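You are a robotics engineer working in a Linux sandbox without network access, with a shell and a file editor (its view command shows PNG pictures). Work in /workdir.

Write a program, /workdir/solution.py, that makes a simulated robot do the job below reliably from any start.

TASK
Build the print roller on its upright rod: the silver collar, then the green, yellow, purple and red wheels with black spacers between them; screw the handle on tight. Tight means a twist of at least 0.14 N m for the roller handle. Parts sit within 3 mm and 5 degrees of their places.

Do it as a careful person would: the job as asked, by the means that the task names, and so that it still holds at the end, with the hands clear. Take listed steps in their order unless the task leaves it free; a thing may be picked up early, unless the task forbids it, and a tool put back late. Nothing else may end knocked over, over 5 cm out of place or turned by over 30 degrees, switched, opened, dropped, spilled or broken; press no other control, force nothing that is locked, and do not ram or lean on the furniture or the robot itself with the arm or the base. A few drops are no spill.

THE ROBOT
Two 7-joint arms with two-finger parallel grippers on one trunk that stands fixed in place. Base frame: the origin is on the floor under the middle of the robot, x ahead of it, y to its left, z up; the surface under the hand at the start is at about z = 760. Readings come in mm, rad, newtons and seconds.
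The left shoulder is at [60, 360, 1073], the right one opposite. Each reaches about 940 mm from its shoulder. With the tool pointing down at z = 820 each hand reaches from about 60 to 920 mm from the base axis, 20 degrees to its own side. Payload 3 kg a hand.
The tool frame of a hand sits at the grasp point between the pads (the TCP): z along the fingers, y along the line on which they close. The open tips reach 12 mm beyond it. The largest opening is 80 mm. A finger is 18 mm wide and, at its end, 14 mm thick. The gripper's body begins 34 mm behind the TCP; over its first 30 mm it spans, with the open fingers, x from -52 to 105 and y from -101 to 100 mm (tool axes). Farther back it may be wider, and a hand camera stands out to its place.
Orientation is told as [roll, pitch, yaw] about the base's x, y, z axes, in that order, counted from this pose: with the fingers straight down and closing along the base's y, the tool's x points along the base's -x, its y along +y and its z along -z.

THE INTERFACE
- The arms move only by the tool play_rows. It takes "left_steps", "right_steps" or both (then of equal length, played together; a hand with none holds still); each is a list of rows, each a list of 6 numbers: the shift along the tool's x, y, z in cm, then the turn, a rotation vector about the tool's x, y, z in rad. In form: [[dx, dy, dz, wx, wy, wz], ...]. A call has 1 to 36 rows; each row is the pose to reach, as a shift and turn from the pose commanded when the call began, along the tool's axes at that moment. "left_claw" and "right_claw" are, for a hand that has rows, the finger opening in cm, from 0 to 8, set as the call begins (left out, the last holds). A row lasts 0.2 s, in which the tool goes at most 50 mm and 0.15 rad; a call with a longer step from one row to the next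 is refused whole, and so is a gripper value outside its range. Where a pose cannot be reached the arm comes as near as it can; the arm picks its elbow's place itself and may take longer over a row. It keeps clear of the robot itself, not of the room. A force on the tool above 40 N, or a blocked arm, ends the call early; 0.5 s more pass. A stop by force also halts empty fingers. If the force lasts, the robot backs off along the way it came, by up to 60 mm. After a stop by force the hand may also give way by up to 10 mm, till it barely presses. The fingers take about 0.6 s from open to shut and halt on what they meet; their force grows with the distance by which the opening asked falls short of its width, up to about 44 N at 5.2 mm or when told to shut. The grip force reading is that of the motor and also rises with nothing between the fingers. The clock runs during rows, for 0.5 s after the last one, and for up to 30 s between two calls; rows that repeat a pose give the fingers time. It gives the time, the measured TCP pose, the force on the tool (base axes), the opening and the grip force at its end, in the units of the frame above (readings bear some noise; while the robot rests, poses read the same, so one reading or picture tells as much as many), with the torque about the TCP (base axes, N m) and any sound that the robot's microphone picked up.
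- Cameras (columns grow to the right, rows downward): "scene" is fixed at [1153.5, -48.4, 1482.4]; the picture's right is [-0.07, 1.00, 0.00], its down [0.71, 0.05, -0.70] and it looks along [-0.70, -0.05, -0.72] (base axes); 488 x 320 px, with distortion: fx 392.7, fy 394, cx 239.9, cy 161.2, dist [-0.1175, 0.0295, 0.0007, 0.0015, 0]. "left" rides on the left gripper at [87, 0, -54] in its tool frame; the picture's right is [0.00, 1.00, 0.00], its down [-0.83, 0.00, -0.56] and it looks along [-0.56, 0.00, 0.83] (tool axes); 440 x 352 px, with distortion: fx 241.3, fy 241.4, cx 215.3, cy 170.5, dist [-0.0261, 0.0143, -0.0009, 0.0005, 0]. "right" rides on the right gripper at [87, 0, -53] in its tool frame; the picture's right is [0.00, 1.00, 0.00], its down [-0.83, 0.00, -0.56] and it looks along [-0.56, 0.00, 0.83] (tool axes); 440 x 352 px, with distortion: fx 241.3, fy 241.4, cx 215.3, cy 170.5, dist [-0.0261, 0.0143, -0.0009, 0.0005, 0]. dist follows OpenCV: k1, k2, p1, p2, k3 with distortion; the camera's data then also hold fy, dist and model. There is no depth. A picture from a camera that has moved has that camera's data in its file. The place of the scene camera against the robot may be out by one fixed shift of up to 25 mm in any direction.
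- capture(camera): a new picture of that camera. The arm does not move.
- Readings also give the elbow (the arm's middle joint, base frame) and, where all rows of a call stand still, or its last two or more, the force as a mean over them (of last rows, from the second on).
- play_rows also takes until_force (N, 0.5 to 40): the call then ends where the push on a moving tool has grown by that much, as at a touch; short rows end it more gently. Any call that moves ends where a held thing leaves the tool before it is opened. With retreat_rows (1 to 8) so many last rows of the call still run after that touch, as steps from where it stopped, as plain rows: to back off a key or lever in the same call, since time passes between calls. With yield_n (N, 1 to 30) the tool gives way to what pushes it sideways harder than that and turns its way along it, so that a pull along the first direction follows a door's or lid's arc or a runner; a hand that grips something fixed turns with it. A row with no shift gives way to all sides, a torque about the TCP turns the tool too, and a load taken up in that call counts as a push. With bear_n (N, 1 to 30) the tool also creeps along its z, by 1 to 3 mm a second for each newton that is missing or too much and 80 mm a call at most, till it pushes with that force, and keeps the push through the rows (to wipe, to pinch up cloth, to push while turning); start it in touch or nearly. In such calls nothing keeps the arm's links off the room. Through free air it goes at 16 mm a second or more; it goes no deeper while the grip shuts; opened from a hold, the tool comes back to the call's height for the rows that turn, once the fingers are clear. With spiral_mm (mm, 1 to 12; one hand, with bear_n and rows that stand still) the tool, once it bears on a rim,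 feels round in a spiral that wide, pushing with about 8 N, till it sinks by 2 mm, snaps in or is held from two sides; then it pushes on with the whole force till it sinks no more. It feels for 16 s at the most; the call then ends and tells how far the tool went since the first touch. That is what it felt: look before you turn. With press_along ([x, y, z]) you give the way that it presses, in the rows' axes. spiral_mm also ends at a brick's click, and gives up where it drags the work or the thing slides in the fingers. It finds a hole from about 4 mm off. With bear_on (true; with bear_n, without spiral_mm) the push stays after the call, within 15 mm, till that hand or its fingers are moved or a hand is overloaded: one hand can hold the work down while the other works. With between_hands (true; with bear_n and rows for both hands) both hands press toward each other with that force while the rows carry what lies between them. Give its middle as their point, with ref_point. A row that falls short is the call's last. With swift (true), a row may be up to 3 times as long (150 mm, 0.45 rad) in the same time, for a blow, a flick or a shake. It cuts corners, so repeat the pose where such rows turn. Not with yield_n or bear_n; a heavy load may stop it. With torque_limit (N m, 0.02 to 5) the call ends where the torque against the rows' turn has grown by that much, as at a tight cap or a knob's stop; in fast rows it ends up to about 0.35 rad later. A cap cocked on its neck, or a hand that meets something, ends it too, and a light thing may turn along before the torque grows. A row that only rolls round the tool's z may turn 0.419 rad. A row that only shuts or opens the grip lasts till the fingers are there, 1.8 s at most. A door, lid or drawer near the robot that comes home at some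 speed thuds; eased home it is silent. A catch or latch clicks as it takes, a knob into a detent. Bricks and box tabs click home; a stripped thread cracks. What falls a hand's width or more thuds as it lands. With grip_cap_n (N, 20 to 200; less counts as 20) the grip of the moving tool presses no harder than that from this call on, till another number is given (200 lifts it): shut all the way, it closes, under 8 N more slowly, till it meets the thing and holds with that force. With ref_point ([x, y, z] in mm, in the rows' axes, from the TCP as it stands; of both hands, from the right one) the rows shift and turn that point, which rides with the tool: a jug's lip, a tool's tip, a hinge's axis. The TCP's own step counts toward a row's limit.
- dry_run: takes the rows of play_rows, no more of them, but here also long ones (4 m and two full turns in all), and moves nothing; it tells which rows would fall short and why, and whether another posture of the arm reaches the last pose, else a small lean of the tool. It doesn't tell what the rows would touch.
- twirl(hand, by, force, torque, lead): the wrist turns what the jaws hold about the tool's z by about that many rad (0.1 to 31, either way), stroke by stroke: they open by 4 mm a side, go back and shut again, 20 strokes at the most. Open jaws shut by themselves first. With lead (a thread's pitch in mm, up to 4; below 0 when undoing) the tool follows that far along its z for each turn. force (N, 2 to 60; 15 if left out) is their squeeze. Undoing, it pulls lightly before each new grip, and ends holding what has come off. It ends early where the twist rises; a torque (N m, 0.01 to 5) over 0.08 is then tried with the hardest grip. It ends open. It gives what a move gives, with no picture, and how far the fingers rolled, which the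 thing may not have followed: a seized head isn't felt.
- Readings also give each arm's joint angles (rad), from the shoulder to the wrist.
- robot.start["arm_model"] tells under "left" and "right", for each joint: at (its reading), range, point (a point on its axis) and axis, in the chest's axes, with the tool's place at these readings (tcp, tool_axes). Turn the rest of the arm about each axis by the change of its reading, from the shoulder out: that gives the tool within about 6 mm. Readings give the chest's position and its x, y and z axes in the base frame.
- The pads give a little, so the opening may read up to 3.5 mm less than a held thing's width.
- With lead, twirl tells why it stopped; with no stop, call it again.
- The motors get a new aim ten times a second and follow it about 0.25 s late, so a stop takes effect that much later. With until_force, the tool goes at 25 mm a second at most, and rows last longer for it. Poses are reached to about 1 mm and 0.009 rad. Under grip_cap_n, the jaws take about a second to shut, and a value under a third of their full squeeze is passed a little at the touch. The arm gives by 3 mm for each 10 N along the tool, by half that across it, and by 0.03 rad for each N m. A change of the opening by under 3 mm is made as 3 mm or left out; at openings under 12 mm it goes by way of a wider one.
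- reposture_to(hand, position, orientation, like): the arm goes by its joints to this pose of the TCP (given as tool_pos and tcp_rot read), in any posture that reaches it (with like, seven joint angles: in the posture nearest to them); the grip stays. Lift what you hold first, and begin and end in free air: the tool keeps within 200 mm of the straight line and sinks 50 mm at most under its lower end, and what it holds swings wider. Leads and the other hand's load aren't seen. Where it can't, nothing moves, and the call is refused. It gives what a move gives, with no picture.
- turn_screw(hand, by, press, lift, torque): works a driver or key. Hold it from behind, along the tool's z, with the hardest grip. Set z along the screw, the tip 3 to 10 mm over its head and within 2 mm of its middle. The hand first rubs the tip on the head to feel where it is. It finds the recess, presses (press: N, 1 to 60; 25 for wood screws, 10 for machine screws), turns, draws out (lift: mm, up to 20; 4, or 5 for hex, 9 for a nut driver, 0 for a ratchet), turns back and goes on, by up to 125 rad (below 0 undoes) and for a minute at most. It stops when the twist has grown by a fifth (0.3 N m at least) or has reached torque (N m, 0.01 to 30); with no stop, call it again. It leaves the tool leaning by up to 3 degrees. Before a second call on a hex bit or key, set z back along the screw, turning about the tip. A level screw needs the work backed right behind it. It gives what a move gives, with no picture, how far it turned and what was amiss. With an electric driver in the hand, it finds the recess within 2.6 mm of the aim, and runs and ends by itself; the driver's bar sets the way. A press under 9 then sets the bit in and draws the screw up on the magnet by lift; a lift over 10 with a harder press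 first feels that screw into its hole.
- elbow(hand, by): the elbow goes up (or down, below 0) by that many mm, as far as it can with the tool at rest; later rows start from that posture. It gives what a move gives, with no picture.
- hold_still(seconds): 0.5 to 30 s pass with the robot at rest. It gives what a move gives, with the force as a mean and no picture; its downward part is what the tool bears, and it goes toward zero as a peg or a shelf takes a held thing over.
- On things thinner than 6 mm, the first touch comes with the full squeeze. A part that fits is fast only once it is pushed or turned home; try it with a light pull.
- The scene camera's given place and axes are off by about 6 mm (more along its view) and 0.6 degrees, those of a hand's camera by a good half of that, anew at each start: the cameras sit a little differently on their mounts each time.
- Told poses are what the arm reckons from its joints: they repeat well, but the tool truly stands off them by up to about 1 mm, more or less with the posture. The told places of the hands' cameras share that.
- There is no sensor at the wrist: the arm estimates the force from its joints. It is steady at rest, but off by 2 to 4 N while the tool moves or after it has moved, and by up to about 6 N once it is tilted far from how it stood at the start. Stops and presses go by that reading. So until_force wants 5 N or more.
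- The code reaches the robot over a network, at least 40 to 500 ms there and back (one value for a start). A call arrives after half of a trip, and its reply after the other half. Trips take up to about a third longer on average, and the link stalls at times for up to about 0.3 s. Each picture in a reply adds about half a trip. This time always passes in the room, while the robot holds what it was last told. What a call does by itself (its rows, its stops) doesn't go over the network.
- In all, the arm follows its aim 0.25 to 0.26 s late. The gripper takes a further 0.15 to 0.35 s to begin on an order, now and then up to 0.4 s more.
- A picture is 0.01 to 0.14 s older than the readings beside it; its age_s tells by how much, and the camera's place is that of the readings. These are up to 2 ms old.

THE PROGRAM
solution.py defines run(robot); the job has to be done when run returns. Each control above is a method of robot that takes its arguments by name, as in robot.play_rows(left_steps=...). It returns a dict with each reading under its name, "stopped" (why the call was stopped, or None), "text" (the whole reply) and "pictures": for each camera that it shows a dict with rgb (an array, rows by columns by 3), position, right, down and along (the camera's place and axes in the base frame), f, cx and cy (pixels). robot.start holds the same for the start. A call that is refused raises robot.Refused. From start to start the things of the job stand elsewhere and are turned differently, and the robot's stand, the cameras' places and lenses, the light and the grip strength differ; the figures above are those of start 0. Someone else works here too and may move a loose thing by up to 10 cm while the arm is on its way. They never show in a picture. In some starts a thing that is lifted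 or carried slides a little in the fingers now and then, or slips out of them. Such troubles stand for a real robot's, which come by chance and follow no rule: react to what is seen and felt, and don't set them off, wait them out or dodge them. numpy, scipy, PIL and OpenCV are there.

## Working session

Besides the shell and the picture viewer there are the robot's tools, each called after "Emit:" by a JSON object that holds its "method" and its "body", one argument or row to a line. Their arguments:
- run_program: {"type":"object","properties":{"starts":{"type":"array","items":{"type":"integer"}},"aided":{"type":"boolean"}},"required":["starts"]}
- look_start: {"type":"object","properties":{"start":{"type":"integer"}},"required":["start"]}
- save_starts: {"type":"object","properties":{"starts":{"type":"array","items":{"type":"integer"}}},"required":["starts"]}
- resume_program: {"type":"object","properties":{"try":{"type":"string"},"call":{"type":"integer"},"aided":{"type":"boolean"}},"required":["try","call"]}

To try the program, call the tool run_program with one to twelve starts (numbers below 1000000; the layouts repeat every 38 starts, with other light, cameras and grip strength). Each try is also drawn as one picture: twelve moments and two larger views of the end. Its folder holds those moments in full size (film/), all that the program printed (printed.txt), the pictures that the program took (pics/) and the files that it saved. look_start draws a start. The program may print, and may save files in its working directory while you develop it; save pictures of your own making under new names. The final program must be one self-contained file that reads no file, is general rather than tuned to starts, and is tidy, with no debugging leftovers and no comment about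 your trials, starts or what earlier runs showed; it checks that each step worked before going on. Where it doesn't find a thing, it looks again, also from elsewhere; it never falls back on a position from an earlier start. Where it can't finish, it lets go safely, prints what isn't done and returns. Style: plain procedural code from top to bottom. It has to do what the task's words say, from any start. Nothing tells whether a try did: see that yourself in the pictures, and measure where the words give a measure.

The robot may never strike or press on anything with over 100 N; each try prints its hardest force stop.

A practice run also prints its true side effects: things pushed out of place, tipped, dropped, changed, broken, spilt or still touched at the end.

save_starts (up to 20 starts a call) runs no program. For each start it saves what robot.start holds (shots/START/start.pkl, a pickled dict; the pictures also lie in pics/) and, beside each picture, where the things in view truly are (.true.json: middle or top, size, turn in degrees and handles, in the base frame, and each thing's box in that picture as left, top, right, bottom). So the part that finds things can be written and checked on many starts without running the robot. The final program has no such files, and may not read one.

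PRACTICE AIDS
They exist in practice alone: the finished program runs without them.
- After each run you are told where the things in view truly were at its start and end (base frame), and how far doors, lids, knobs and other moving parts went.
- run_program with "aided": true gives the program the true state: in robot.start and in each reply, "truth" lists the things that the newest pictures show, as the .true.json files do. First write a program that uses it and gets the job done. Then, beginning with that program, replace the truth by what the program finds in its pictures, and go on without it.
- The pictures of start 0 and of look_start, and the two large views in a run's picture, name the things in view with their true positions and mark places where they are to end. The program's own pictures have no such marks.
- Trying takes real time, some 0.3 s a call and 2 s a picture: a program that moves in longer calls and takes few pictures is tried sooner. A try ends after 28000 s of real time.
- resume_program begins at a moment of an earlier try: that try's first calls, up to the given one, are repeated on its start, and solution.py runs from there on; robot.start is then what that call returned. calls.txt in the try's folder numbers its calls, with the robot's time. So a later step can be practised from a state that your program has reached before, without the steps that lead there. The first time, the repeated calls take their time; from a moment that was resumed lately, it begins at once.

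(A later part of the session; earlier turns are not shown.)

```bash
cd /workdir; cat src/30_vision.py src/35_find.py
```

```text
# ---------------------------------------------------------------- seeing

def project(view, points):
    local = np.float32((points - view["eye"]) @ view["lens"])
    return local[..., :2] / np.maximum(local[..., 2:], 1.0)


def sample(image, pixels):
    """The image's values at pixel places; 0 outside it."""
    flat = pixels.reshape(-1, pixels.shape[-2], 2).astype(np.float32)
    return cv2.remap(image, flat, None, cv2.INTER_LINEAR).reshape(pixels.shape[:-1] + image.shape[2:])


def cover(view, points):
    """Mark what lies behind a convex body as hidden."""
    hull = cv2.convexHull(np.clip(project(view, points), -3000, 3000).astype(np.int32))
    cv2.fillConvexPoly(view["open"], hull, 0.0)


def view_of(hand, picture):
    """A picture without lens distortion, with its colour slopes at two scales."""
    lens = np.array([[picture["f"], 0, picture["cx"]], [0, picture["fy"], picture["cy"]], [0, 0, 1]])
    rgb = np.asarray(picture["rgb"], np.float32) / 255
    maps = cv2.initUndistortRectifyMap(lens, np.array(picture["dist"]), None, lens, rgb.shape[1::-1], cv2.CV_32FC1)
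    rgb = np.clip(cv2.remap(rgb, *maps, cv2.INTER_CUBIC, borderMode=cv2.BORDER_REPLICATE), 0, 1)
    level = cv2.GaussianBlur(rgb, (0, 0), 4) + 0.12
    channels = np.float32([[1, 0, 0, 2.5], [0, 1, 0, -2.5], [0, 0, 1, 0]])
    slopes = [[cv2.Scharr(cv2.GaussianBlur(rgb, (0, 0), blur), -1, *order, scale=(blur + 0.8) / 32) / level @ channels
               for order in ((1, 0), (0, 1))] for blur in (1.8, 0.7)]
    return {"rgb": rgb, "slopes": slopes, "open": np.ones(rgb.shape[:2], np.float32),
            "eye": picture["position"] + state[hand]["axes"] @ state[hand].get("mount", np.zeros(3)),
            "lens": (lens @ [picture["right"], picture["down"], picture["along"]]).T}


def edge_score(view, points, tangents, weights, fine):
    """How well the picture's edges follow each of many outlines, from 0 to 1."""
    pixels = project(view, points)
    du, dv = np.moveaxis(project(view, points + 0.2 * tangents) - pixels, -1, 0)[..., None]
    right, down = (sample(slope, pixels) for slope in view["slopes"][fine])
    across, lengthwise = (np.sqrt(np.einsum("...c,...c", slope, slope))
                          for slope in (down * du - right * dv, right * du + down * dv))
    strength = np.maximum(across - lengthwise, 0) / (np.hypot(du, dv)[..., 0] + 1e-6)
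    seen = weights * sample(view["open"], pixels)
    return (seen * strength / (strength + 0.08)).sum(-1) / np.maximum(seen.sum(-1), 0.6 * weights.sum(-1) + 1e-9)


def search(score, spread, rounds=1, doubt=0.01):
    """The small change that scores best, by rounds of a narrowing random search, and its score."""
    results = []
    for _ in range(rounds):
        best, shape = np.zeros(len(spread)), np.eye(len(spread))
        for stage in range(10):
            tries = best + RANDOM.standard_normal((120 if stage else 300, len(spread))) @ shape.T
            tries[0] = best
            values = score(tries * spread, stage > 2) - doubt * (tries ** 2).sum(1)
            order = np.argsort(-values)
            best, near = tries[order[0]], tries[order[:12]] - tries[order[0]]
            shape = np.linalg.cholesky(0.5 * near.T @ near / 12 + 0.15 * shape @ shape.T)
        results.append((best * spread, values[order[0]]))
    return max(results, key=lambda found: found[1])


def straight_edges(corners, count=12):
    """Points and directions along lines given by their ends."""
    starts, ends = np.array(corners, float).transpose(1, 0, 2)
    points = starts + np.linspace(0.1, 0.9, count)[:, None, None] * (ends - starts)
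    return points.reshape(-1, 3), np.tile(unit(ends - starts), (count, 1))


def outline(shape, centres, axes, eye):
    """The edges of a turned part in many poses: points, directions and whether the eye sees them."""
    height = ((eye - centres) * axes).sum(1, keepdims=True)
    toward = eye - centres - height * axes + 1e-6
    away = np.linalg.norm(toward, axis=1, keepdims=True)
    pieces, least_count = [], 40 * (np.hypot(away, height).mean() < 125)
    for radius, bore, low, high in shape:
        for ring in filter(None, (radius, bore)):
            turn = np.linspace(0, 2 * np.pi, max(least_count, int(9 * np.sqrt(ring))), endpoint=False)
            pieces += [(ring, turn, end, 0.0) for end in (low, high)]
        graze = np.arccos(radius / np.maximum(away, radius))
        line = np.linspace(low, high, int((high - low) / 3) + 2)[1:-1]
        pieces += [(radius, side * graze, line, 1.0) for side in (-1, 1)]
    ring, turn, z, straight = np.concatenate([np.broadcast_arrays(*piece, away)[:4] for piece in pieces], axis=2,
                                             dtype=np.float32)
    x, y = ring * np.cos(turn), ring * np.sin(turn)
    dx, dy, dz = np.float32(away) - x, -y, np.float32(height) - z + 1e-6
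    closest, seen = -(x * dx + y * dy) / (dx * dx + dy * dy + 1e-9), np.ones(x.shape, bool)
    for radius, bore, low, high in shape:
        ends = [np.clip((end - z) / dz, 0, 1) for end in (low + 0.3, high - 0.3)]
        nearest = np.clip(closest, np.minimum(*ends), np.maximum(*ends))
        least, first, last = ((x + t * dx) ** 2 + (y + t * dy) ** 2 for t in (nearest, *ends))
        seen &= (ends[0] == ends[1]) | (least > (radius - 0.1) ** 2) | (np.maximum(first, last) < (bore + 0.1) ** 2)
    frame = np.stack([toward / away, np.cross(axes, toward / away), axes], axis=1)
    tangents = np.stack([-np.sin(turn) * (1 - straight), np.cos(turn) * (1 - straight), straight], axis=2)
    return centres[:, None] + np.stack([x, y, z], axis=2) @ frame, tangents @ frame, seen


def square_to(axis):
    """Two directions at right angles to an axis; the first is level."""
    level = unit(np.cross(axis, UP) + [1e-6, 0, 0])
    return np.array([level, np.cross(axis, level)])


def fit(views, shape, centre, axis, shift, rise=0.0, tilt=(0.0, 0.0), colour=None, rounds=1):
    """The pose near the given one in which a turned part best fits the pictures: centre, axis and score."""
    sight = unit(views[0]["eye"] - centre)
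    ways = np.vstack([np.eye(3)[:2], sight / max(sight[2], 0.4)])

    def poses(changes):
        return centre + changes[:, :3] @ ways, unit(axis + changes[:, 3:] @ square_to(axis))

    def score(changes, fine):
        centres, axes = poses(changes)
        total = 0.0
        for view in views:
            points, tangents, seen = outline(shape, centres, axes, view["eye"])
            total += edge_score(view, points, tangents, seen, fine)
            if colour:
                inside = project(view, 0.92 * points + 0.08 * centres[:, None])
                total -= 0.5 * (sample(view["open"], inside) * (1 - sample(view["masks"][colour], inside))).mean(1)
        return total / len(views)

    change, value = search(score, np.r_[shift, shift, rise, tilt], rounds)
    centres, axes = poses(change[None])
    return centres[0], axes[0], value


def calibrate(hand, picture):
    """Find how the camera sits on its mount from the edges of the finger pads."""
    view = view_of(hand, picture)
    corners = PAD_CORNERS + [0, state[hand]["gap"] / 2, 0]
    sides = corners[[[0, 1], [0, 2], [2, 3], [3, 4]]]
    points, tangents = (v @ state[hand]["axes"].T for v in straight_edges(np.vstack([sides, sides * [1, -1, 1]])))

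    def score(changes, fine):
        moved = pose_of(hand)[:3] + points - (changes @ state[hand]["axes"].T)[:, None]
        return edge_score(view, moved, tangents, np.ones(moved.shape[:2]), fine)

    change, value = search(score, np.full(3, 4.0), 4, 0.004)
    if value > 0.65:
        state[hand]["mount"] = change
    return value


def colour_masks(rgb):
    hue, saturation, value = cv2.split(cv2.cvtColor(cv2.GaussianBlur(rgb, (0, 0), 0.7), cv2.COLOR_RGB2HSV))

    def tinted(middle, width, least, most=1.0):
        return (np.abs((hue - middle + 180) % 360 - 180) < width) & (saturation > least) & (saturation <= most)

    masks = {"green": tinted(140, 25, 0.45), "yellow": tinted(46, 15, 0.7), "purple": tinted(262, 28, 0.4),
             "red": tinted(0, 14, 0.55), "mat": tinted(196, 24, 0.55), "wood": tinted(32, 18, 0.24, 0.76),
             "collar": (saturation < 0.25) & (value > 0.16),
             "paper": (saturation < 0.25) & (value > 0.55 * np.median(value)),
             "spacer": (value < 0.45) & (saturation * value < 0.09) & (value < 0.7 * np.median(value))}
    return {kind: mask.astype(np.float32) for kind, mask in masks.items()}


def look(hand):
    """Take a picture with a hand's camera; what its fingers hide is marked."""
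    picture = state["robot"].capture(camera=hand)["pictures"][hand]
    if "mount" not in state[hand] and state[hand]["gap"] > 75:
        calibrate(hand, picture)
    view = view_of(hand, picture)
    view["masks"] = colour_masks(view["rgb"])
    for finger in np.split(finger_points(state[hand]["gap"], state[hand]["gap"]), 2):
        cover(view, pose_of(hand)[:3] + finger @ state[hand]["axes"].T)
    if state.get("board"):
        mark_handle_wood(view)
    return view


def mark_handle_wood(view):
    """The handle's wood is a little redder than the board's."""
    rgb, wood = cv2.GaussianBlur(view["rgb"], (0, 0), 1.2) + 0.01, view["masks"]["wood"]
    redness, points = np.log(rgb[..., 0] / rgb[..., 1]), grid(state["board"][0], BOARD_HALF, 4)
    on_board = from_above(view, redness, points, BOARD)[from_above(view, wood * view["open"], points, BOARD) > 0.9]
    plain = np.median(on_board) if len(on_board) > 300 else 0.1
    view["masks"]["handle"] = np.float32(wood * np.clip((redness - plain) / 0.06, 0, 1))


def roller_shape(built):
    """The holder, the rod and what is on it, with heights counted from the rod's top."""
    sections = [(HOLDER_RADIUS, BOARD, HOLDER_TOP), (13, HOLDER_TOP, FLANGE_TOP - 5), (17, FLANGE_TOP - 5, FLANGE_TOP)]
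    for kind in built:
        sections.append((SHAPE[kind][0][0], sections[-1][2], sections[-1][2] + SIZE[kind][1]))
    sections.append((4, sections[-1][2], max(ROD_TOP, sections[-1][2] + 1)))
    return [(radius, 0, low - ROD_TOP, high - ROD_TOP) for radius, low, high in sections]


def without_roller(view):
    view = {**view, "open": view["open"].copy()}
    for radius, _, low, high in roller_shape(state["built"]):
        ring = state["rod"] + (radius + 1.5) * np.array([heading(angle) for angle in np.arange(0, 6.3, 0.3)])
        cover(view, np.vstack([ring + low * UP, ring + high * UP]))
    return view


def grid(centre, half, cell=CELL):
    """Level points in rows along x and columns along y."""
    return np.moveaxis(np.mgrid[-half[0]:half[0]:cell, -half[1]:half[1]:cell], 0, -1) + centre[:2]


def from_above(view, image, points, height):
    return sample(image, project(view, np.dstack([points, np.full(points.shape[:2], height)])))


def bare_mat(views, points, height):
    """Where any picture shows the mat, and where any shows the place at all."""
    seen = np.array([from_above(view, view["open"], points, height) > 0.99 for view in views])
    mat = np.array([from_above(view, view["masks"]["mat"], points, height) > 0.5 for view in views])
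    return (seen & mat).any(0), seen.any(0)


def table_top(mat):
    """The outline of the mat, filled."""
    mat = cv2.morphologyEx(mat.astype(np.uint8), cv2.MORPH_OPEN, np.ones((4, 4)))
    return cv2.fillConvexPoly(np.zeros_like(mat), cv2.convexHull(cv2.findNonZero(mat)), 1) if mat.any() else mat


def find_board(views):
    """The middle of the work board and its turn, or None."""
    points = grid(np.array([650.0, 0.0]), (450, 600), 3)
    mat, seen = bare_mat(views, points, BOARD)
    solid = cv2.morphologyEx(table_top(mat) * (seen & ~mat), cv2.MORPH_OPEN,
                             cv2.getStructuringElement(cv2.MORPH_ELLIPSE, (27, 27)))
    for contour in cv2.findContours(solid, cv2.RETR_EXTERNAL, cv2.CHAIN_APPROX_SIMPLE)[0]:
        middle, size, turn = cv2.minAreaRect(points[contour[:, 0, 1], contour[:, 0, 0]].astype(np.float32))
        if np.abs(np.sort(size) - 2 * BOARD_HALF).max() < 40:
            return fit_board(views, np.array(middle), wrap(2 * np.radians(turn + 90 * (size[0] > size[1]))) / 2, 8.0)
    return None


def fit_board(views, middle, turn, shift):
    corners = np.array([[1, 1, 0], [1, -1, 0], [-1, -1, 0], [-1, 1, 0]]) * np.r_[BOARD_HALF, 0]
    points, tangents = straight_edges(corners[[[0, 1], [1, 2], [2, 3], [3, 0]]], 40)

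    def score(changes, fine):
        turned = Rotation.from_rotvec((turn + changes[:, 2:]) * UP).as_matrix().transpose(0, 2, 1)
        moved = points @ turned + np.c_[middle + changes[:, :2], np.full(len(changes), BOARD)][:, None]
        return sum(edge_score(view, moved, tangents @ turned, np.ones(moved.shape[:2]), fine) for view in views)

    change, _ = search(score, np.array([shift, shift, shift / 400]))
    return middle + change[:2], turn + change[2]


def find_rod(views):
    """The rod's top, from the outline of the holder and the rod near one of the board's long edges."""
    middle, turn = state["board"]
    fits = [fit(views, roller_shape([]), np.r_[middle, ROD_TOP] + side * ROD_OFFSET * heading(turn), UP, 4.0, rounds=2)
            for side in (1, -1)]
    top, _, score = max(fits, key=lambda found: found[2])
    return top if score > 0.3 else None


def measure_rod(view, shift):
    """Place the rod by its tip in a picture from above it. Tells whether the tip was seen."""
    tip, _, score = fit([view], [(3.3, 0, -0.1, 0), (4.0, 0, -1.1, -1)], state["rod"], UP, shift, colour="collar", rounds=3)
    if score > 0.4:
        state["rod"] = tip
    return score > 0.4


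def beyond_board(points):
    """How far points lie outside the board's edges, along its short and its long side, and these two directions."""
    middle, turn = state["board"]
    ways = np.array([heading(turn), heading(turn + np.pi / 2)])
    local = (points[..., :2] - middle) @ ways[:, :2].T
    return np.abs(local) - BOARD_HALF, np.sign(local)[..., None] * ways


def at_rest(kind, place):
    """Centre and axis of a disc at a place: flat on the board, flat on the table or leaning on the board's edge."""
    radius, _, _, half = SHAPE[kind][0]
    outside, ways = beyond_board(place)
    tilts = np.linspace(np.arcsin((BOARD - TABLE) / (1.0 * radius)), np.arcsin((BOARD - TABLE) / (2 * radius)), 20)
    offsets = ((BOARD - TABLE) / np.sin(tilts) - radius) * np.cos(tilts) + half * np.sin(tilts)
    if not 0 < outside.max() < offsets[-1]:
        return np.r_[place[:2], (BOARD if outside.max() <= 0 else TABLE) + half], UP
    tilt = np.interp(outside.max(), offsets, tilts)
    return (np.r_[place[:2], TABLE + radius * np.sin(tilt) + half * np.cos(tilt)],
            UP * np.cos(tilt) + ways[outside.argmax()] * np.sin(tilt))


def judged(view, kind, centre, axis, edges):
    """A fitted part, scored by its edges and by how much of it has its colour."""
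    core = [(0.7 * radius, 0, 0.85 * low, 0.85 * high) for radius, _, low, high in SHAPE[kind]]
    pixels = project(view, outline(core, centre[None], axis[None], view["eye"])[0])
    seen = sample(view["open"], pixels)
    colour = (sample(view["masks"][kind], pixels) * seen).sum() / max(seen.sum(), 1)
    return {"kind": kind, "centre": centre, "axis": axis, "score": edges * min(1.0, colour / 0.85) ** 2,
            "seen": seen.mean(), "range": np.linalg.norm(view["eye"] - centre)}


def fit_loose(view, kind, centre, axis):
    """Fit a part that lies about near a place; for a lying handle, axis is either way along it."""
    if kind == "handle" and axis[2] > 0.9:
        fits = [fit([view], SHAPE[kind], centre, UP, 4.0, colour=kind, rounds=3)]
    elif kind == "handle":
        height = np.interp(beyond_board(centre)[0].max(), [0, 25], [BOARD + 14, TABLE + 15])
        fits = [fit([view], SHAPE[kind], np.r_[centre[:2], height], unit(way * axis * [1, 1, 0] - 0.06 * UP), 4.0, 2.0,
                    (0.08, 0.04), kind, rounds=2) for way in (1, -1)]
    else:
        centre = fit([view], SHAPE[kind], *at_rest(kind, centre), 3.0)[0]
        outside, ways = beyond_board(centre)
        poses = [at_rest(kind, centre + by * ways[outside.argmax()]) for by in (-3, 0, 3)]
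        fits = [fit([view], SHAPE[kind], np.r_[centre[:2], height], np.array(axis), 1.5, 0.7, [0.06 * (axis[2] < 1)] * 2)
                for height, *axis in {(place[2], *axis) for place, axis in poses}]
    return judged(view, kind, *max(fits, key=lambda found: found[2]))


def peaks(response, least, apart, most=5):
    response = response.copy()
    for _ in range(most):
        place = np.unravel_index(response.argmax(), response.shape)
        if response[place] < least:
            return
        yield place
        cv2.circle(response, (int(place[1]), int(place[0])), int(apart / CELL), 0.0, -1)


def mean_over(image, kernel):
    return cv2.filter2D(image, -1, kernel.astype(np.float32) / kernel.sum())


def area_seen(view):
    """The part of the work area that a picture shows, and where in it the table is."""
    left, top, width, height = cv2.boundingRect((from_above(view, view["open"], state["area"], BOARD) > 0) * state["on_table"])
    window = np.s_[top:top + height + 1, left:left + width + 1]
    return state["area"][window], state["on_table"][window]


def offsets_within(distance):
    return grid(np.zeros(2), [CELL * (distance // CELL + 0.5)] * 2) + CELL / 2


def disc(radius):
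    return np.uint8(np.linalg.norm(offsets_within(radius), axis=2) <= radius)


def on_area(image, points):
    """The values at level points of a map of the work area."""
    return sample(image, (points - state["area"][0, 0])[..., ::-1] / CELL)


def disc_guesses(view, kind, points, on_table):
    radius, length = SHAPE[kind][0][0], SIZE[kind][1]
    distance = np.linalg.norm(offsets_within(radius + 10), axis=2)
    mask = from_above(view, view["masks"][kind] * view["open"], points, BOARD + length / 2)
    inside = mean_over(mask, (distance > 5) & (distance < radius - 2))
    around = mean_over(mask, (distance > radius + 4) & (distance < radius + 10))
    response = (inside - 0.6 * around) * (inside > 0.55) * on_table
    return [(np.r_[points[place], BOARD], UP) for place in peaks(response, 0.42, radius)]


def handle_guesses(view, points, on_table):
    """Places and directions of bars of redder wood."""
    mask = from_above(view, view["masks"]["handle"] * view["open"], points, BOARD + 12)
    angles, responses = np.linspace(0, np.pi, 18, endpoint=False), []
    for angle in angles:
        u, v = (offsets_within(52) @ heading(angle + turn)[:2] for turn in (0, np.pi / 2))
        halves = [mean_over(mask, (np.abs(u - side) < 17) & (np.abs(v) < 10)) for side in (-17, 17)]
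        sides = mean_over(mask, (np.abs(u) < 30) & (np.abs(np.abs(v) - 19) < 4))
        ends = mean_over(mask, (np.abs(np.abs(u) - 45) < 6) & (np.abs(v) < 10))
        responses.append(np.minimum(*halves) - 0.6 * sides - 0.4 * ends)
    responses = np.array(responses) * on_table
    return [(np.r_[points[place], BOARD], heading(angles[responses[:, place[0], place[1]].argmax()]))
            for place in peaks(responses.max(0), 0.3, 45, 3)]


def spine(part):
    """Points along a part's axis that its radius sweeps."""
    return part["centre"] + np.outer(np.linspace(-28, 28, 9) if part["kind"] == "handle" else 0, part["axis"])


def distance_to(part, points):
    """How far points lie from a part's side, seen from above."""
    return np.linalg.norm(points[:, None, :2] - spine(part)[:, :2], axis=2).min(1) - SIZE[part["kind"]][0]


def clearly_seen(part):
    return part["score"] > (0.28 if part["kind"] == "handle" else 0.52)


def note_parts(view):
    """Bring the list of loose parts up to date with a picture."""
    view = without_roller(view)
    area, wanted = area_seen(view), ORDER[len(state["built"]):]
    guesses = [(kind, *guess) for kind in SIZE if kind in wanted
               for guess in (handle_guesses(view, *area) if kind == "handle" else disc_guesses(view, kind, *area))]
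    for part in state["parts"]:
        now = judged(view, part["kind"], part["centre"], part["axis"], 1.0)
        if now["seen"] > 0.6:
            part["score"] *= 0.85 if now["score"] > 0.4 and now["range"] > 220 else 0.2
            if part["kind"] == "handle" or now["range"] < 220:
                guesses.append((part["kind"], part["centre"], part["axis"]))
    found = [part for part in (fit_loose(view, *guess) for guess in guesses) if part["seen"] > 0.5]
    parts = []
    for part in sorted(state["parts"] + found, key=lambda part: -part["score"]):
        missing = wanted.count(part["kind"]) > [other["kind"] for other in parts].count(part["kind"])
        apart = all(distance_to(other, spine(part)).min() > 0.5 * SIZE[part["kind"]][0] for other in parts)
        if apart and part["score"] > (0.2 if missing else 0.58):
            parts.append(part)
            if clearly_seen(part):
                near = distance_to(part, state["area"].reshape(-1, 2)) < 18
                state["clutter"][near.reshape(state["on_table"].shape)] = 0
    state["parts"] = parts


def standing_things(view, off_board):
    """Where on the table a picture shows something other than the mat or a plain sheet of paper."""
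    seen, mat, white = (from_above(view, mask, state["area"], TABLE)
                        for mask in (view["open"], view["masks"]["mat"], view["masks"]["paper"]))
    covered = np.uint8(off_board & (seen > 0.99) & (mat < 0.5))
    solid = cv2.morphologyEx(covered * (white < 0.5), cv2.MORPH_OPEN, disc(6))
    sheet = cv2.morphologyEx(covered * (1 - cv2.dilate(solid, disc(24))), cv2.MORPH_OPEN, np.ones((15, 15)))
    things = cv2.morphologyEx(covered * (1 - cv2.dilate(sheet, disc(3))), cv2.MORPH_OPEN, np.ones((2, 2)))
    return np.dstack([seen > 0.99, cv2.dilate(things, disc(3))]).astype(np.float32)


def note_table(views):
    """Note where the table is around the board, and how high the other things on it may stand."""
    points = state["area"] = grid(state["board"][0] + [50, 0], (240, 540))
    table = table_top(bare_mat(views, points, TABLE)[0])
    state["on_table"] = cv2.dilate(table, disc(10))
    off_board = (cv2.erode(table, disc(10)) > 0) & (beyond_board(points)[0].max(2) > 15)
    shown = [(view["eye"], standing_things(without_roller(view), off_board)) for view in views]
    state["clutter"] = np.zeros((*table.shape, len(CLUTTER_TOPS)), np.float32)
    for height in np.arange(TABLE + 5, CLUTTER_TOPS[-1], 5):
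        seen, filled = sum(on_area(image, eye[:2] + (points - eye[:2]) * (eye[2] - TABLE) / (eye[2] - height))
                           for eye, image in shown).transpose(2, 0, 1)
        state["clutter"][off_board & (seen > 0.5) & (filled > seen - 0.5), np.sum(CLUTTER_TOPS <= height)] = 1


def well_on_table(point):
    """Whether there is table all round a point."""
    return on_area(state["on_table"], point[:2] + 60 * np.array([[heading(angle)[:2] for angle in YAWS]])).all()
```

```bash
cd /workdir; cat src/40_plan.py
```

```text
# ---------------------------------------------------------------- planning grips

def box_points(x, y, z, spacing=7.0):
    lines = np.meshgrid(*[np.linspace(a, b, int((b - a) / spacing) + 2) for a, b in (x, y, z)], indexing="ij")
    on_face = np.any([np.isin(line, span) for line, span in zip(lines, (x, y, z))], axis=0)
    return np.stack([line[on_face] for line in lines], axis=1)


def finger_points(low, high):
    """The room that both fingers sweep between two openings, in the tool's frame."""
    one = np.vstack([box_points((-9, 9), (low / 2, high / 2 + 14), (-5, 12), 5),
                     box_points((-10, 10), (low / 2 + 6, high / 2 + 21), (-16, -12), 5),
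                     box_points((-11, 11), (low / 2 + 8, high / 2 + 27), (-34, -24), 5)])
    return np.vstack([one, one * [1, -1, 1]])


BODY = np.vstack([box_points((-21, 21), (-102, 102), (-70, -34), 10),
                  box_points((-31, 31), (-102, 102), (-125, -75), 12),
                  box_points((-52, -28), (-16, 16), (-78, -41)),
                  box_points((73, 106), (-15, 15), (-83, -48)),
                  box_points((25, 75), (-5, 5), (-92, -70))])
# Balls (x, y, z, radius) that fill the arm: behind the hand in the tool's frame, and about the wrist
# with x along the forearm and y toward the side on which its housing stands out.
NECK_BALLS = np.array([(0, y, -135, 34) for y in (-62, 62)] + [(0, 0, z, 50) for z in range(-135, -280, -25)])
WRIST_BALLS = np.array([(0, -25, 0, 55), (0, 5, 0, 53), (0, 35, 0, 53), (0, 62, 0, 52), (0, 85, 0, 50),
                        (-40, 85, 0, 46), (-80, 85, 0, 42), (-120, 80, 0, 40), (-160, 70, 0, 42), (-200, 40, 0, 50),
                        (-240, 0, 0, 60)])


def arm_balls(hand, pose):
    """Balls that hold the wrist and the forearm at a pose, wherever the arm is likely to put its elbow."""
    axes = tool_axes(*pose[3:])
    along, flange = axes[:, 2], pose[:3] - 207 * axes[:, 2]
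    ahead = heading(bearing(hand, flange))
    balls = [np.c_[pose[:3] + NECK_BALLS[:, :3] @ axes.T, NECK_BALLS[:, 3]]]
    for swing in (-0.45, 0.0, 0.45):
        forearm = ahead
        for _ in range(2):
            side = unit(np.cross(along, forearm + 0.3 * ahead))
            wrist = flange - 88 * np.cross(side, along)
            span, arm = np.linalg.norm(wrist - shoulder(hand)), unit(wrist - shoulder(hand))
            bend = 0.21 + np.arccos(min(1.0, (span ** 2 + 393 ** 2 - 327 ** 2) / (2 * span * 393)))
            forearm = np.cos(bend) * arm + np.sin(bend) * ([np.sin(swing), np.cos(swing)] @ square_to(arm))
        balls += [np.c_[wrist + WRIST_BALLS[:, :2] @ [forearm, SIDE[hand] * side], WRIST_BALLS[:, 3]],
                  np.r_[(wrist + flange) / 2, 55]]
    return np.vstack(balls)


def extent(part):
    """How far a part reaches below, and above, its middle."""
    radius, length = SIZE[part["kind"]]
    upright = min(1.0, abs(part["axis"][2]))
    return length / 2 * upright + radius * np.sqrt(1 - upright ** 2)


def width_of(kind, axis):
    """What the fingers span of a part whose axis is given in the tool's frame."""
    return SIZE[kind][1] if abs(axis[1]) > 0.7 else 2 * SIZE[kind][0]


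def room_around(point, without, built, clutter=True):
    """Everything near a point, as layers: a height, the level distances to what is that high, and whether it is sure.

    Pictures overstate how high the other things on the table are, so their topmost layer is only a doubtful one.
    """
    corner = np.round(point[:2]) - 400
    points = grid(corner + 400, (400, 400), 1)
    others = clutter * (on_area(state["clutter"], points) > 0.5) * CLUTTER_TOPS
    heights = np.where(beyond_board(points)[0].max(2) < 0, BOARD, TABLE)
    heights = np.float32(np.maximum(heights, others[..., :-1].max(2)))
    posts = [(state["rod"], radius + 2 * (ROD_TOP + high > HOLDER_TOP), ROD_TOP + high)
             for radius, _, _, high in roller_shape(built)]
    posts += [(place, SIZE[part["kind"]][0] + 3 * (part["kind"] == "handle"), part["centre"][2] + extent(part) + 1)
              for part in state["parts"] if part is not without for place in spine(part)]
    for place, radius, top in sorted(posts, key=lambda post: post[2]):
        cv2.circle(heights, np.round(place[1::-1] - corner[::-1]).astype(int), round(radius),
                   BOARD + 5 * np.ceil((top - BOARD - 1.5) / 5), -1)
    layers = [(top, heights < top, True) for top in np.unique(heights)]
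    layers.append((CLUTTER_TOPS[-1], others[..., -1] == 0, False))
    return corner, [(top, cv2.distanceTransform(np.uint8(free), cv2.DIST_L2, 5), sure) for top, free, sure in layers]


def distances(room, points):
    """For each layer: how far the points lie beside it and above it, whether it is the ground, and whether it is sure."""
    corner, layers = room
    i, j = np.clip(np.round(points[:, :2] - corner).astype(int), 0, 799).T
    return [(distance[i, j] - 1, points[:, 2] - top, top <= BOARD, sure) for top, distance, sure in layers]


def free_radius(room, points):
    """The least level distance of the points from what stands on the board or the table."""
    return min(beside.min() for beside, _, ground, sure in distances(room, points) if sure and not ground)


def clearance(room, hand, pose, fingers):
    """The least distance of hand and arm from the things about; the finger tips may skim table and board."""
    axes, balls = tool_axes(*pose[3:]), arm_balls(hand, pose)
    gaps = [max(np.maximum(beside, above * (skim if ground else 1)).min(), -np.inf if sure else 4.5)
            for points, skim in ((fingers, 12), (BODY, 1.5))
            for beside, above, ground, sure in distances(room, pose[:3] + points @ axes.T)]
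    gaps += [(np.hypot(beside, np.maximum(above, 0)) - balls[:, 3]).min() - 3
             for beside, above, _, _ in distances(room, balls)]
    return min(gaps)


def pad_contact(part, pose):
    """The length of the part's axis that lies between the pads."""
    length = SIZE[part["kind"]][1]
    line = part["centre"] + np.linspace(-0.45, 0.45, 40)[:, None] * length * part["axis"]
    x, _, z = ((line - pose[:3]) @ tool_axes(*pose[3:])).T
    return 0.9 * length * np.mean((np.abs(x) < 8.5) & (z > -5) & (z < 11.5))


def upright_pitch(axis):
    """The pitch at which a held part stands upright, from its axis in the tool's frame; pi if there is none."""
    return np.arctan2(axis[0], -axis[2]) if abs(axis[1]) < 0.7 else np.pi


def ready_for_rod(axis):
    return abs(upright_pitch(axis) - LEAN) < 0.25


def tip_depth(pitch):
    return 12 * np.cos(pitch) + 9 * abs(np.sin(pitch))


def grip_poses(part):
    """Poses in which the pads lie on opposite sides of a part."""
    centre, axis = part["centre"], part["axis"]
    if part["kind"] == "handle" and axis[2] < 0.9:
        toward_tip = np.arctan2(-axis[1], -axis[0])
        ways = [(toward_tip, STANDING_PITCH - np.arccos(axis[2]), along) for along in (12, 20)]
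        ways += [(toward_tip + quarter * np.pi / 2, pitch, along) for quarter in range(4) for pitch in PITCHES[1:]
                 for along in ([0] if quarter % 2 else [-12, 0, 12])]
        return [np.r_[centre[:2] + along * axis[:2], level + tip_depth(pitch), yaw, pitch]
                for yaw, pitch, along in ways for level in {centre[2] - 11, max(centre[2] - 11, BOARD + 1.5)}]
    lowest = max(centre[2] - 9, centre[2] - extent(part) + 1.2, TABLE + 1.2)
    if part["kind"] == "handle":
        lowest = centre[2] + 8
    return [np.r_[centre[:2] + aside * heading(yaw)[:2], level + tip_depth(pitch), yaw, pitch]
            for yaw in YAWS if abs(heading(yaw + np.pi / 2) @ axis) < 0.25
            for pitch in PITCHES for level in {lowest, max(lowest, BOARD + 1.2)}
            for aside in ([0] if axis[2] > 0.99 else [-4, 0, 4])]


def reachable_yaw(hand, pose):
    """The pose with its yaw counted the way round that suits the wrist, or None if the arm cannot take it."""
    middle = bearing(hand, pose) - SIDE[hand] * 0.8
    pose = np.r_[pose[:3], middle + wrap(pose[3] - middle), pose[4]]
    return pose if abs(pose[3] - middle) < 2.5 and spare_reach(hand, pose) > 8 else None


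def ease(hand, pose):
    """How well a pose suits an arm; where it already hovers counts for it, where it has failed against it."""
    def near(other, distance, angle):
        return np.linalg.norm(other[:2] - pose[:2]) < distance and np.abs(other[3:] - pose[3:]).max() < angle

    failures = sum(other == hand and near(tried, 10, 0.25) for other, tried in state["failed"])
    return (min(spare_reach(hand, pose), 60) / 15 + np.tanh(SIDE[hand] * pose[1] / 80)
            - abs(pose[3] - outward_yaw(hand, pose)) + 3 * near(pose_of(hand), 15, 0.2) - 10 * failures)


def grip_merit(pose, part):
    """How well a grip suits the part and what is to follow."""
    axis = part["axis"] @ tool_axes(*pose[3:])
    onward = 8 - 12 * abs(upright_pitch(axis) - LEAN) if ready_for_rod(axis) else 0.0
    if part["kind"] == "handle" and abs(upright_pitch(axis) - STANDING_PITCH) < 0.01:
        onward = 12 - abs((pose[:3] - part["centre"]) @ part["axis"] - 12) / 3
    return onward + min(pad_contact(part, pose), 8) - 12 * min(abs(axis[1]), 0.4)


def ranked(poses, merit):
    """The poses that either arm can take, as (merit, hand, pose), the best first."""
    choices = [(hand, reachable_yaw(hand, pose)) for pose in poses for hand in SIDE]
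    choices = [(merit(pose) + ease(hand, pose), hand, pose) for hand, pose in choices if pose is not None]
    return sorted(choices, key=lambda choice: -choice[0])


def clear_merit(clear):
    return 6 * np.log(np.clip(clear, 0.1, 14))


def plan_grip(part, room):
    """The best way to take a part: a dict, or None."""
    poses, best = [pose for pose in grip_poses(part) if pad_contact(part, pose) > 3.5], None
    for merit, hand, pose in ranked(poses, lambda pose: grip_merit(pose, part)):
        if best and merit + clear_merit(14) + 4 < best["score"]:
            break
        width = width_of(part["kind"], part["axis"] @ tool_axes(*pose[3:]))
        for opening in {min(80, width + 20), width + 10}:
            clear = clearance(room, hand, pose, finger_points(width, opening))
            score = merit + clear_merit(clear) + (opening - width) / 5
            if clear > 1.5 and (best is None or score > best["score"]):
                best = {"part": part, "hand": hand, "pose": pose, "opening": opening, "clear": clear, "score": score}
    return best


def clear_of(plan):
    return plan["clear"] if plan else 0.0


def drag_ends(part, room):
    """Level places a short way off to which a part can slide, the most open first."""
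    ends = []
    for shift in [length * heading(yaw) for length in (30, 50, 80) for yaw in YAWS[::2]]:
        centre, axis = part["centre"] + shift, part["axis"]
        if part["kind"] != "handle":
            centre, axis = at_rest(part["kind"], centre)
        moved = {**part, "centre": centre, "axis": axis}
        path = np.vstack([spine(moved) - back * shift for back in np.linspace(0, 0.8, 9)])
        slides = centre[2] < part["centre"][2] + 1 and abs(extent(moved) - SIZE[part["kind"]][1] / 2) < 0.1
        if (slides or part["kind"] == "handle") and free_radius(room, path) > SIZE[part["kind"]][0] + 3:
            openness = min(free_radius(room, spine(moved)), 70) + 0.3 * np.linalg.norm((centre - state["rod"])[:2])
            ends.append((openness - 0.2 * np.linalg.norm(shift), moved))
    return [moved for _, moved in sorted(ends, key=lambda end: -end[0]) if well_on_table(moved["centre"])]


def plan_drag(part, room):
    """The best way to drag a part, with the edge of the shut fingers on its top, to where it can be gripped."""
    top = part["centre"] + extent(part) * UP
    if part["kind"] != "handle":
        top = part["centre"] + part["axis"] * (SIZE[part["kind"]][1] / 2 + np.array([16, 16, 0]))
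    poses = [np.r_[top - tool_axes(yaw, pitch) @ [-9, 0, 12], yaw, pitch] for yaw in YAWS for pitch in DRAG_PITCHES]
    shut, apart, starts = finger_points(0, 0), finger_points(40, 40), []
    for merit, hand, pose in ranked(poses, lambda pose: 0.0):
        clear = min(clearance(room, hand, pose, shut), clearance(room, hand, shifted(pose, HOVER * UP), apart))
        if clear > 3:
            starts.append((merit, hand, pose, clear))
    for moved in drag_ends(part, room)[:12] if starts else []:
        shift, plans = moved["centre"] - part["centre"], []
        for merit, hand, pose, clear in starts:
            later = [shifted(pose, shift * [along, along, 1]) for along in (0.3, 0.6, 1.0)]
            clear = min(clear, *(clearance(room, hand, step, shut) for step in later))
            if clear > 3 and spare_reach(hand, later[-1]) > 8:
                plans.append({"part": part, "hand": hand, "pose": pose, "opening": 40, "clear": clear,
                              "score": merit + clear_merit(clear), "moved": moved})
        if plans and clear_of(plan_grip(moved, room)) > 3.5:
            return max(plans, key=lambda plan: plan["score"])
    return None


def sideways_yaw(hand, point):
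    """The yaw at which a nearly level hand points across the table, as its wrist allows."""
    return bearing(hand, point) + SIDE[hand] * 2.3


def plan_rest(hand, held, pitch):
    """The pose in which a held part rests on the freest spot of the board; a lying handle points at the shoulder."""
    (middle, turn), kind = state["board"], held["kind"]
    room = room_around(middle, None, state["built"])
    axis, width = tool_axes(0, pitch) @ held["axis"], width_of(kind, held["axis"])
    height, fingers, choices = BOARD + extent({"kind": kind, "axis": axis}), finger_points(width, width + 20), []
    for x, y in grid(np.zeros(2), BOARD_HALF - 50, 20).reshape(-1, 2):
        spot = np.r_[middle, height] + x * heading(turn) + y * heading(turn + np.pi / 2)
        yaw = sideways_yaw(hand, spot) if pitch > 1 else outward_yaw(hand, spot)
        if axis[2] < 0.7:
            yaw = bearing(hand, spot) - SIDE[hand] * 0.3 - np.arctan2(-axis[1], -axis[0])
        pose = np.r_[spot - tool_axes(yaw, pitch) @ held["offset"], yaw, pitch]
        pose = pose if pitch > 1 else reachable_yaw(hand, pose)
        free = free_radius(room, spot[None])
        if pose is not None and free > max(SIZE[kind][0], SIZE[kind][1] / 2) + 10 and spare_reach(hand, pose) > 15:
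            clear = clearance(room, hand, shifted(pose, 5 * UP), fingers)
            handy = -0.15 * abs(spot[1] - SIDE[hand] * 200) - 0.1 * abs(x)
            choices.append((min(free, 130) + 8 * min(clear, 15) + handy, pose))
    if not choices:
        raise Stuck("there is no free spot on the board")
    return max(choices, key=lambda choice: choice[0])[1]
```

```bash
cd /workdir; cat src/50_main.py
```

```text
# ---------------------------------------------------------------- looking round

def viewpoint(hand, place, height):
    """The pose from which a hand's camera looks straight down on a place."""
    yaw = outward_yaw(hand, place)
    return np.r_[place[:2] + 48 * heading(yaw)[:2], height, yaw, LEAN]


def look_from(hand, place, height=TRAVEL):
    park(OTHER[hand])
    travel(hand, within_reach(hand, viewpoint(hand, place, height)), max(height, TRAVEL), claw=80)
    return look(hand)


def nearer_hand(place):
    return "left" if place[1] > 0 else "right"


def survey_spots(stage):
    """Hands and places for looking over the table; each stage uses others."""
    spots = [[(-20, 90), (-20, 300)], [(-110, 180), (-60, 430), (110, 380), (90, 120)], [(30, 220), (-120, 40)]][stage]
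    return [(hand, state["board"][0] + [x, SIDE[hand] * y]) for hand in SIDE for x, y in spots]


def survey():
    """Find the board, the rod, the loose parts and the other things on the table."""
    views = []
    for x, y in ((600, 200), (700, 120), (500, 300)):
        views += [look_from(hand, np.array([x, SIDE[hand] * y]), TRAVEL + 110) for hand in SIDE]
        state["board"] = find_board(views)
        state["rod"] = find_rod(views) if state["board"] else None
        if state["rod"] is not None:
            break
    else:
        raise Stuck("the work board with the rod was not found")
    for hand in (nearer_hand(state["rod"]), OTHER[nearer_hand(state["rod"])]):
        if measure_rod(look_from(hand, state["rod"], ROD_TOP + 26), 4.0):
            break
    else:
        raise Stuck("the tip of the rod was not found")
    middle, turn = state["board"]
    state["board"] = (state["rod"] - np.sign((state["rod"][:2] - middle) @ heading(turn)[:2]) * ROD_OFFSET * heading(turn))[:2], turn
    close_views = [look_from(*spot) for spot in survey_spots(0)]
    note_table(views + close_views)
    for view in close_views:
        note_parts(view)


def look_for(kind):
    """The loose parts of a kind; the table is searched till one is clearly seen."""
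    for spot in [*survey_spots(0), *survey_spots(1), *survey_spots(2), None]:
        parts = [part for part in state["parts"] if part["kind"] == kind and (clearly_seen(part) or not spot)]
        if parts:
            return parts
        if spot:
            note_parts(look_from(*spot))
    raise Stuck(f"the {name_of(kind)} was not found")


def name_of(kind):
    return kind if kind in ("collar", "spacer", "handle") else kind + " wheel"


# ---------------------------------------------------------------- handling the parts

def holds(hand, kind, axis=UP):
    return -5 < state[hand]["gap"] - width_of(kind, axis) < 3


def measure_held(hand, held, view):
    """Find how a part sits in the fingers now, as its offset and axis in the tool's frame."""
    tcp, axes, kind = pose_of(hand)[:3], state[hand]["axes"], held["kind"]
    shape = WHEEL_FACE if kind in WHEELS else SHAPE[kind]
    unmoved, slid = (fit([view], shape, tcp + axes @ held["offset"], axes @ held["axis"], shift, rise, (tilt, tilt),
                         kind if kind == "handle" else None, rounds=3)
                     for shift, rise, tilt in ((1.5, 0.8, 0.03), (4.0, 3.0, 0.2)))
    centre, axis, score = slid if slid[2] > unmoved[2] + 0.05 else unmoved
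    if score > 0.25:
        held.update(offset=(centre - tcp) @ axes, axis=axis @ axes)
    return score > 0.25


def choose_plan(kind, near):
    """How to grip one of the parts of a kind or, where none has room for that, how to drag one out first."""
    parts = look_for(kind)
    if near is not None:
        parts = [min(parts, key=lambda part: np.linalg.norm(part["centre"] - near))]
    for clutter in (True, False):
        rooms = [(part, room_around(part["centre"], part, state["built"], clutter)) for part in parts]
        plans = [plan_grip(*room) for room in rooms]
        if max(map(clear_of, plans)) < 3:
            drags = [plan_drag(*room) for room in rooms]
            plans = drags if any(drags) else plans
        if any(plans):
            return max(filter(None, plans), key=lambda plan: plan["score"])
    raise Stuck(f"there is no room to grip the {name_of(kind)}")


def drag(hand, pose, part, moved):
    """Press the shut fingers on a part's top and draw it along to its new place."""
    set_jaws(hand, 0)
    if settle(hand, shifted(pose, 15 * UP), 1.2) and slide(hand, -24 * UP, step=5, until_force=6):
        slide(hand, (moved["centre"] - part["centre"]) * [1, 1, 0], step=3, bear_n=8,
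              press_along=[float(v) for v in -state[hand]["axes"][2]])
        part.update(moved)


def pinch(hand, pose, part, opening):
    """Grip a part and lift it. Gives how it sits in the fingers, or None."""
    kind = part["kind"]
    if abs(state[hand]["gap"] - opening) > 3:
        set_jaws(hand, opening)
    if settle(hand, shifted(pose, 25 * UP), 1.0):
        slide(hand, pose[:3] - pose_of(hand)[:3], step=12, until_force=7)
    if np.linalg.norm(pose[:3] - pose_of(hand)[:3]) > 3:
        return None
    set_jaws(hand, 0)
    offset, axis = np.array([part["centre"] - pose_of(hand)[:3], part["axis"]]) @ state[hand]["axes"]
    if holds(hand, kind, axis):
        slide(hand, 40 * UP)
    if not holds(hand, kind, axis):
        set_jaws(hand, opening)
        return None
    held = {"kind": kind, "offset": offset * [1, 0, 1], "axis": unit(axis * [1, abs(axis[1]) > 0.7, 1])}
    state["parts"] = [other for other in state["parts"] if other is not part]
    state[hand]["held"] = held
    measure_held(hand, held, look(hand))
    return held


def take(kind, near=None):
    """Lift a loose part of this kind, after a last look from right over it. Gives the hand and how the part sits in it."""
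    looking = None
    for _ in range(16):
        plan = choose_plan(kind, near)
        hand, pose, part = plan["hand"], plan["pose"], plan["part"]
        above = shifted(pose, HOVER * UP)
        change = above - pose_of(hand)
        if looking != hand or np.linalg.norm(change[:3]) > 15 or np.abs(change[3:]).max() > 0.3:
            park(OTHER[hand])
            if travel(hand, above, claw=plan["opening"]):
                state["failed"].append((hand, pose))
            note_parts(look(hand))
            looking = hand
            continue
        if "moved" in plan:
            drag(hand, pose, part, plan["moved"])
        elif pinch(hand, pose, part, plan["opening"]):
            return hand, state[hand]["held"]
        state["failed"].append((hand, pose))
        slide(hand, (above[2] - pose_of(hand)[2]) * UP)
        looking, near = None, None if near is None else part["centre"]
    raise Stuck(f"the {name_of(kind)} could not be picked up")


def turn_sideways(hand, pose, height):
    """Go to a pose with nearly level fingers; the wrist gets there by way of an upright hand."""
    over = np.r_[pose[:2] + 60 * heading(pose[3])[:2], height]
    return (travel(hand, within_reach(hand, np.r_[over, pose[3] - SIDE[hand], 0.0]), height)
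            or move(hand, within_reach(hand, np.r_[over, pose[3], LEAN]), np.r_[pose[:2], height, pose[3:]], pose))


def withdraw(hand):
    """Open the fingers and take them clear of what they held."""
    set_jaws(hand, state[hand]["gap"] + 22)
    state[hand]["held"] = None
    here = pose_of(hand)
    if here[4] < 1:
        slide(hand, 45 * UP)
    else:
        back = np.r_[here[:2] + 70 * heading(here[3])[:2], here[2] + 8, here[3:]]
        high = np.r_[back[:2], TRAVEL + 70]
        move(hand, back, np.r_[high, here[3:]], within_reach(hand, np.r_[high, here[3], LEAN]),
             within_reach(hand, np.r_[high, here[3] - SIDE[hand], 0.0]))


def set_down(hand, held):
    """Put a part on a free spot of the board: upright if the hand can, else lying and pointing a handier way."""
    kind, pitch = held["kind"], upright_pitch(held["axis"])
    if kind != "handle":
        pitch = np.clip(pitch, PITCHES[-1], 1.5 * LEAN)
    else:
        pitch = min(pitch, STANDING_PITCH + 0.05) if 0 < pitch < STANDING_PITCH + 0.15 else pose_of(hand)[4]
    pose = plan_rest(hand, held, pitch)
    above = shifted(pose, 20 * UP)
    stopped = turn_sideways(hand, above, TRAVEL + 60) if pitch > 1 else travel(hand, above, TRAVEL + 45)
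    if holds(hand, kind, held["axis"]):
        slide(hand, (pose[2] - 6 - pose_of(hand)[2]) * UP, step=6 if not stopped else 12, until_force=6)
        axes = state[hand]["axes"]
        centre, axis = pose_of(hand)[:3] + axes @ held["offset"], axes @ held["axis"]
        part = {"kind": kind, "axis": UP if axis[2] > 0.8 else axis, "score": 0.6}
        state["parts"].append({**part, "centre": np.r_[centre[:2], BOARD + extent(part)]})
    withdraw(hand)


def stack_top():
    return FLANGE_TOP + sum(SIZE[kind][1] for kind in state["built"])


def put_on_rod(hand, held):
    """Lower a held part over the rod's tip and let it go. Tells whether it went on."""
    kind = held["kind"]
    half = SIZE[kind][1] / 2
    height = ROD_TOP + 16 + half
    for aim in [(0, 0), (0, 0), (2, 0), (-2, 0), (0, 2), (0, -2), (2, 2), (-2, -2), (2, -2), (-2, 2)]:
        travel(hand, viewpoint(hand, state["rod"], height + 20 * (kind == "handle")), height + 25)
        if not holds(hand, kind):
            state[hand]["held"] = None
            return False
        view = look(hand)
        if not (measure_rod(view, 2.0) and measure_held(hand, held, view)):
            height += 5
            continue
        yaw, pitch = pose_of(hand)[3], upright_pitch(held["axis"])
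        if not ready_for_rod(held["axis"]):
            break
        pitch = pitch if abs(pitch - LEAN) > (0.03 if kind == "handle" else 0.08) else LEAN
        bore = tool_axes(yaw, pitch) @ (held["offset"] - (half if kind == "handle" else 0) * held["axis"])
        bore[2] -= 0 if kind == "handle" else half
        touching = np.r_[state["rod"] + np.r_[aim, 0] - bore, yaw, pitch]
        if move(hand, shifted(touching, 12 * UP)) or not settle(hand, shifted(touching, 6 * UP)):
            continue
        lowest = max(ROD_TOP - 30, stack_top() + 16, touching[2] - (ROD_TOP - stack_top()) + 1)
        slide(hand, (lowest - pose_of(hand)[2]) * UP, step=5, until_force=6)
        if not holds(hand, kind) or pose_of(hand)[2] < touching[2] - 3.5:
            withdraw(hand)
            return True
    set_down(hand, held)
    return False


def tops_the_stack(hand, kind):
    """Look down on the roller. Gives the middle of this part if it is the top one, else None."""
    seat = np.r_[state["rod"][:2], stack_top() + SIZE[kind][1] / 2 + 6 * (kind == "handle")]
    view = look_from(hand, state["rod"], max(ROD_TOP + 26, seat[2] + 60))
    centre, _, score = fit([view], SHAPE[kind], seat, UP, 2.0, 6.0, rounds=3)
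    if kind == "handle":
        return centre if score > 0.3 and np.linalg.norm(centre - seat) < 12 else None
    ring = project(view, seat + SIZE[kind][1] / 2 * UP + 11 * np.array([heading(angle) for angle in np.arange(0, 6.3, 0.2)]))
    shares = {other: sample(view["masks"][other], ring).mean() for other in [kind] + state["built"][-1:]}
    return centre if shares[kind] > 0.4 and shares[kind] >= max(shares.values()) and centre[2] < seat[2] + 25 else None


def clear_the_way():
    """Move the discs that the growing stack would shut in to a freer spot."""
    shut_in = []
    for part in state["parts"]:
        if part["kind"] != "handle" and clearly_seen(part):
            below = ORDER[:len(ORDER) - 1 - ORDER[::-1].index(part["kind"])]
            later, now = (room_around(part["centre"], part, built) for built in (below, []))
            if clear_of(plan_grip(part, later)) < 3.5 and (clear_of(plan_grip(part, now)) > 5 or plan_drag(part, now)):
                shut_in.append(part)
    for part in shut_in:
        set_down(*take(part["kind"], part["centre"]))


def add(kind):
    """Bring a part of this kind onto the rod."""
    state["failed"] = []
    for _ in range(8):
        hand, held = take(kind)
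        if not ready_for_rod(held["axis"]):
            set_down(hand, held)
        elif put_on_rod(hand, held) and tops_the_stack(hand, kind) is not None:
            return
    raise Stuck(f"the {name_of(kind)} would not go on the rod")


# ---------------------------------------------------------------- screwing the handle on

def hold_roller(hand):
    """Grip the roller's lower handle between the holder and the flange, so that the rod cannot turn."""
    for _ in range(3):
        yaw = sideways_yaw(hand, state["rod"])
        grip = np.r_[state["rod"][:2] + 2 * heading(yaw)[:2], (HOLDER_TOP + FLANGE_TOP) / 2 - 1.5, yaw, np.radians(82)]
        set_jaws(hand, 50)
        if not turn_sideways(hand, shifted(grip, 70 * heading(yaw)), TRAVEL + 70):
            settle(hand, shifted(grip, 35 * heading(yaw)))
            slide(hand, grip[:3] - pose_of(hand)[:3], step=10, until_force=8)
            if np.linalg.norm(grip[:3] - pose_of(hand)[:3]) > 2:
                slide(hand, grip[:3] - pose_of(hand)[:3], step=10, until_force=8)
            if np.linalg.norm(grip[:3] - pose_of(hand)[:3]) < 4:
                set_jaws(hand, 0)
                if holds(hand, "handle"):
                    return
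        withdraw(hand)
    raise Stuck("the roller could not be held")


def handle_middle(hand):
    """Where the handle stands on the rod, seen from above."""
    for height in (1062, 1080):
        travel(hand, viewpoint(hand, state["rod"], height), TRAVEL + 70, claw=80)
        centre, _, score = fit([look(hand)], SHAPE["handle"], state["rod"] + 26 * UP, UP, 3.0, 4.0, rounds=4)
        if score > 0.3:
            return centre
    raise Stuck("the handle is not on the rod")


def turn_till_tight(hand, middle, turned):
    """Turn the handle in strokes till it stops the hand at once, twice over. Gives the angle turned in all."""
    place, facing = middle + 18 * UP, bearing(hand, middle)
    for pitch, first, last in ((0.0, 1.5, -3.1), (-LEAN / 2, 1.2, -1.2), (-LEAN, 1.0, -1.0)):
        start, end = (np.r_[place, facing + yaw, pitch] for yaw in sorted(SIDE[hand] * np.array([first, last]))[::-1])
        if min(spare_reach(hand, shifted(pose, up * UP)) for pose in (start, end) for up in (0, 40)) > 12:
            break
    aside = np.r_[place[:2] - 160 * heading(facing)[:2], TRAVEL + 75]
    over = shifted(start, 40 * UP)
    way_in = np.r_[aside, pose_of(hand)[3:]], np.r_[aside, facing, pitch], np.r_[over[:3], facing, pitch], over
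    if move(hand, *way_in, claw=44):
        raise Stuck("the hand cannot reach the handle")
    stops, most = 0, max(turned, FREE_TURN) + 3 * np.pi
    while turned < most and stops < 2:
        if not settle(hand, start, 1.1):
            raise Stuck("the hand cannot reach the handle")
        set_jaws(hand, 0, grip_cap_n=30)
        if not holds(hand, "handle"):
            raise Stuck("the handle is not between the fingers")
        free = turned < FREE_TURN - 0.3
        stroke = min(start[3] - end[3], FREE_TURN - turned) if free else 1.25
        goal = start - [0, 0, THREAD_LEAD * stroke / (2 * np.pi) + 0.3, stroke, 0]
        stopped = move(hand, goal, turn=0.12 if free else 0.06, torque_limit=0.45 if free else 0.3)
        stroke = start[3] - pose_of(hand)[3]
        turned += stroke
        stops = stops + 1 if stopped and stroke < 0.4 else 0
        if stops == 2:
            move(hand, pose_of(hand) - [0, 0, 0, 0.1, 0])
        set_jaws(hand, 44)
    move(hand, np.r_[pose_of(hand)[:3], facing, pitch], np.r_[over[:3], facing, pitch], np.r_[aside, facing, pitch])
    return turned


def screw_handle():
    """Hold the roller with one hand and screw the handle down with the other."""
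    turner = nearer_hand(state["rod"])
    park(turner)
    hold_roller(OTHER[turner])
    loose, turned = handle_middle(turner), 0.0
    for _ in range(3):
        turned = turn_till_tight(turner, loose, turned)
        sunk = loose[2] - handle_middle(turner)[2]
        if sunk > (2.0 if turned > FREE_TURN else THREAD_LEAD * THREAD_TURNS - 0.5):
            park(turner)
            withdraw(OTHER[turner])
            return
    raise Stuck("the handle was not seen to go down the thread")


def let_go():
    """Leave whatever a hand holds at rest, and take both hands away."""
    for hand in sorted(SIDE, key=lambda hand: -pose_of(hand)[2]):
        if state[hand].get("held"):
            set_down(hand, state[hand]["held"])
        elif pose_of(hand)[2] < TRAVEL + 40:
            withdraw(hand)
        park(hand)


def run(robot):
    state.clear()
    state.update(robot=robot, arms=robot.start["arm_model"], chest=robot.start["chest position"], built=[], parts=[],
                 failed=[])
    take_readings(robot.start)
    try:
        survey()
        clear_the_way()
        for kind in ORDER:
            add(kind)
            state["built"].append(kind)
        screw_handle()
        print("Done: the roller is built and its handle is tight.")
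    except (Stuck, robot.Refused) as trouble:
        left = [f"put on the {name_of(kind)}" for kind in ORDER[len(state["built"]):]] + ["screw the handle tight"]
        print(f"Stopped: {trouble}. Not done: {', '.join(left)}.")
    let_go()
```

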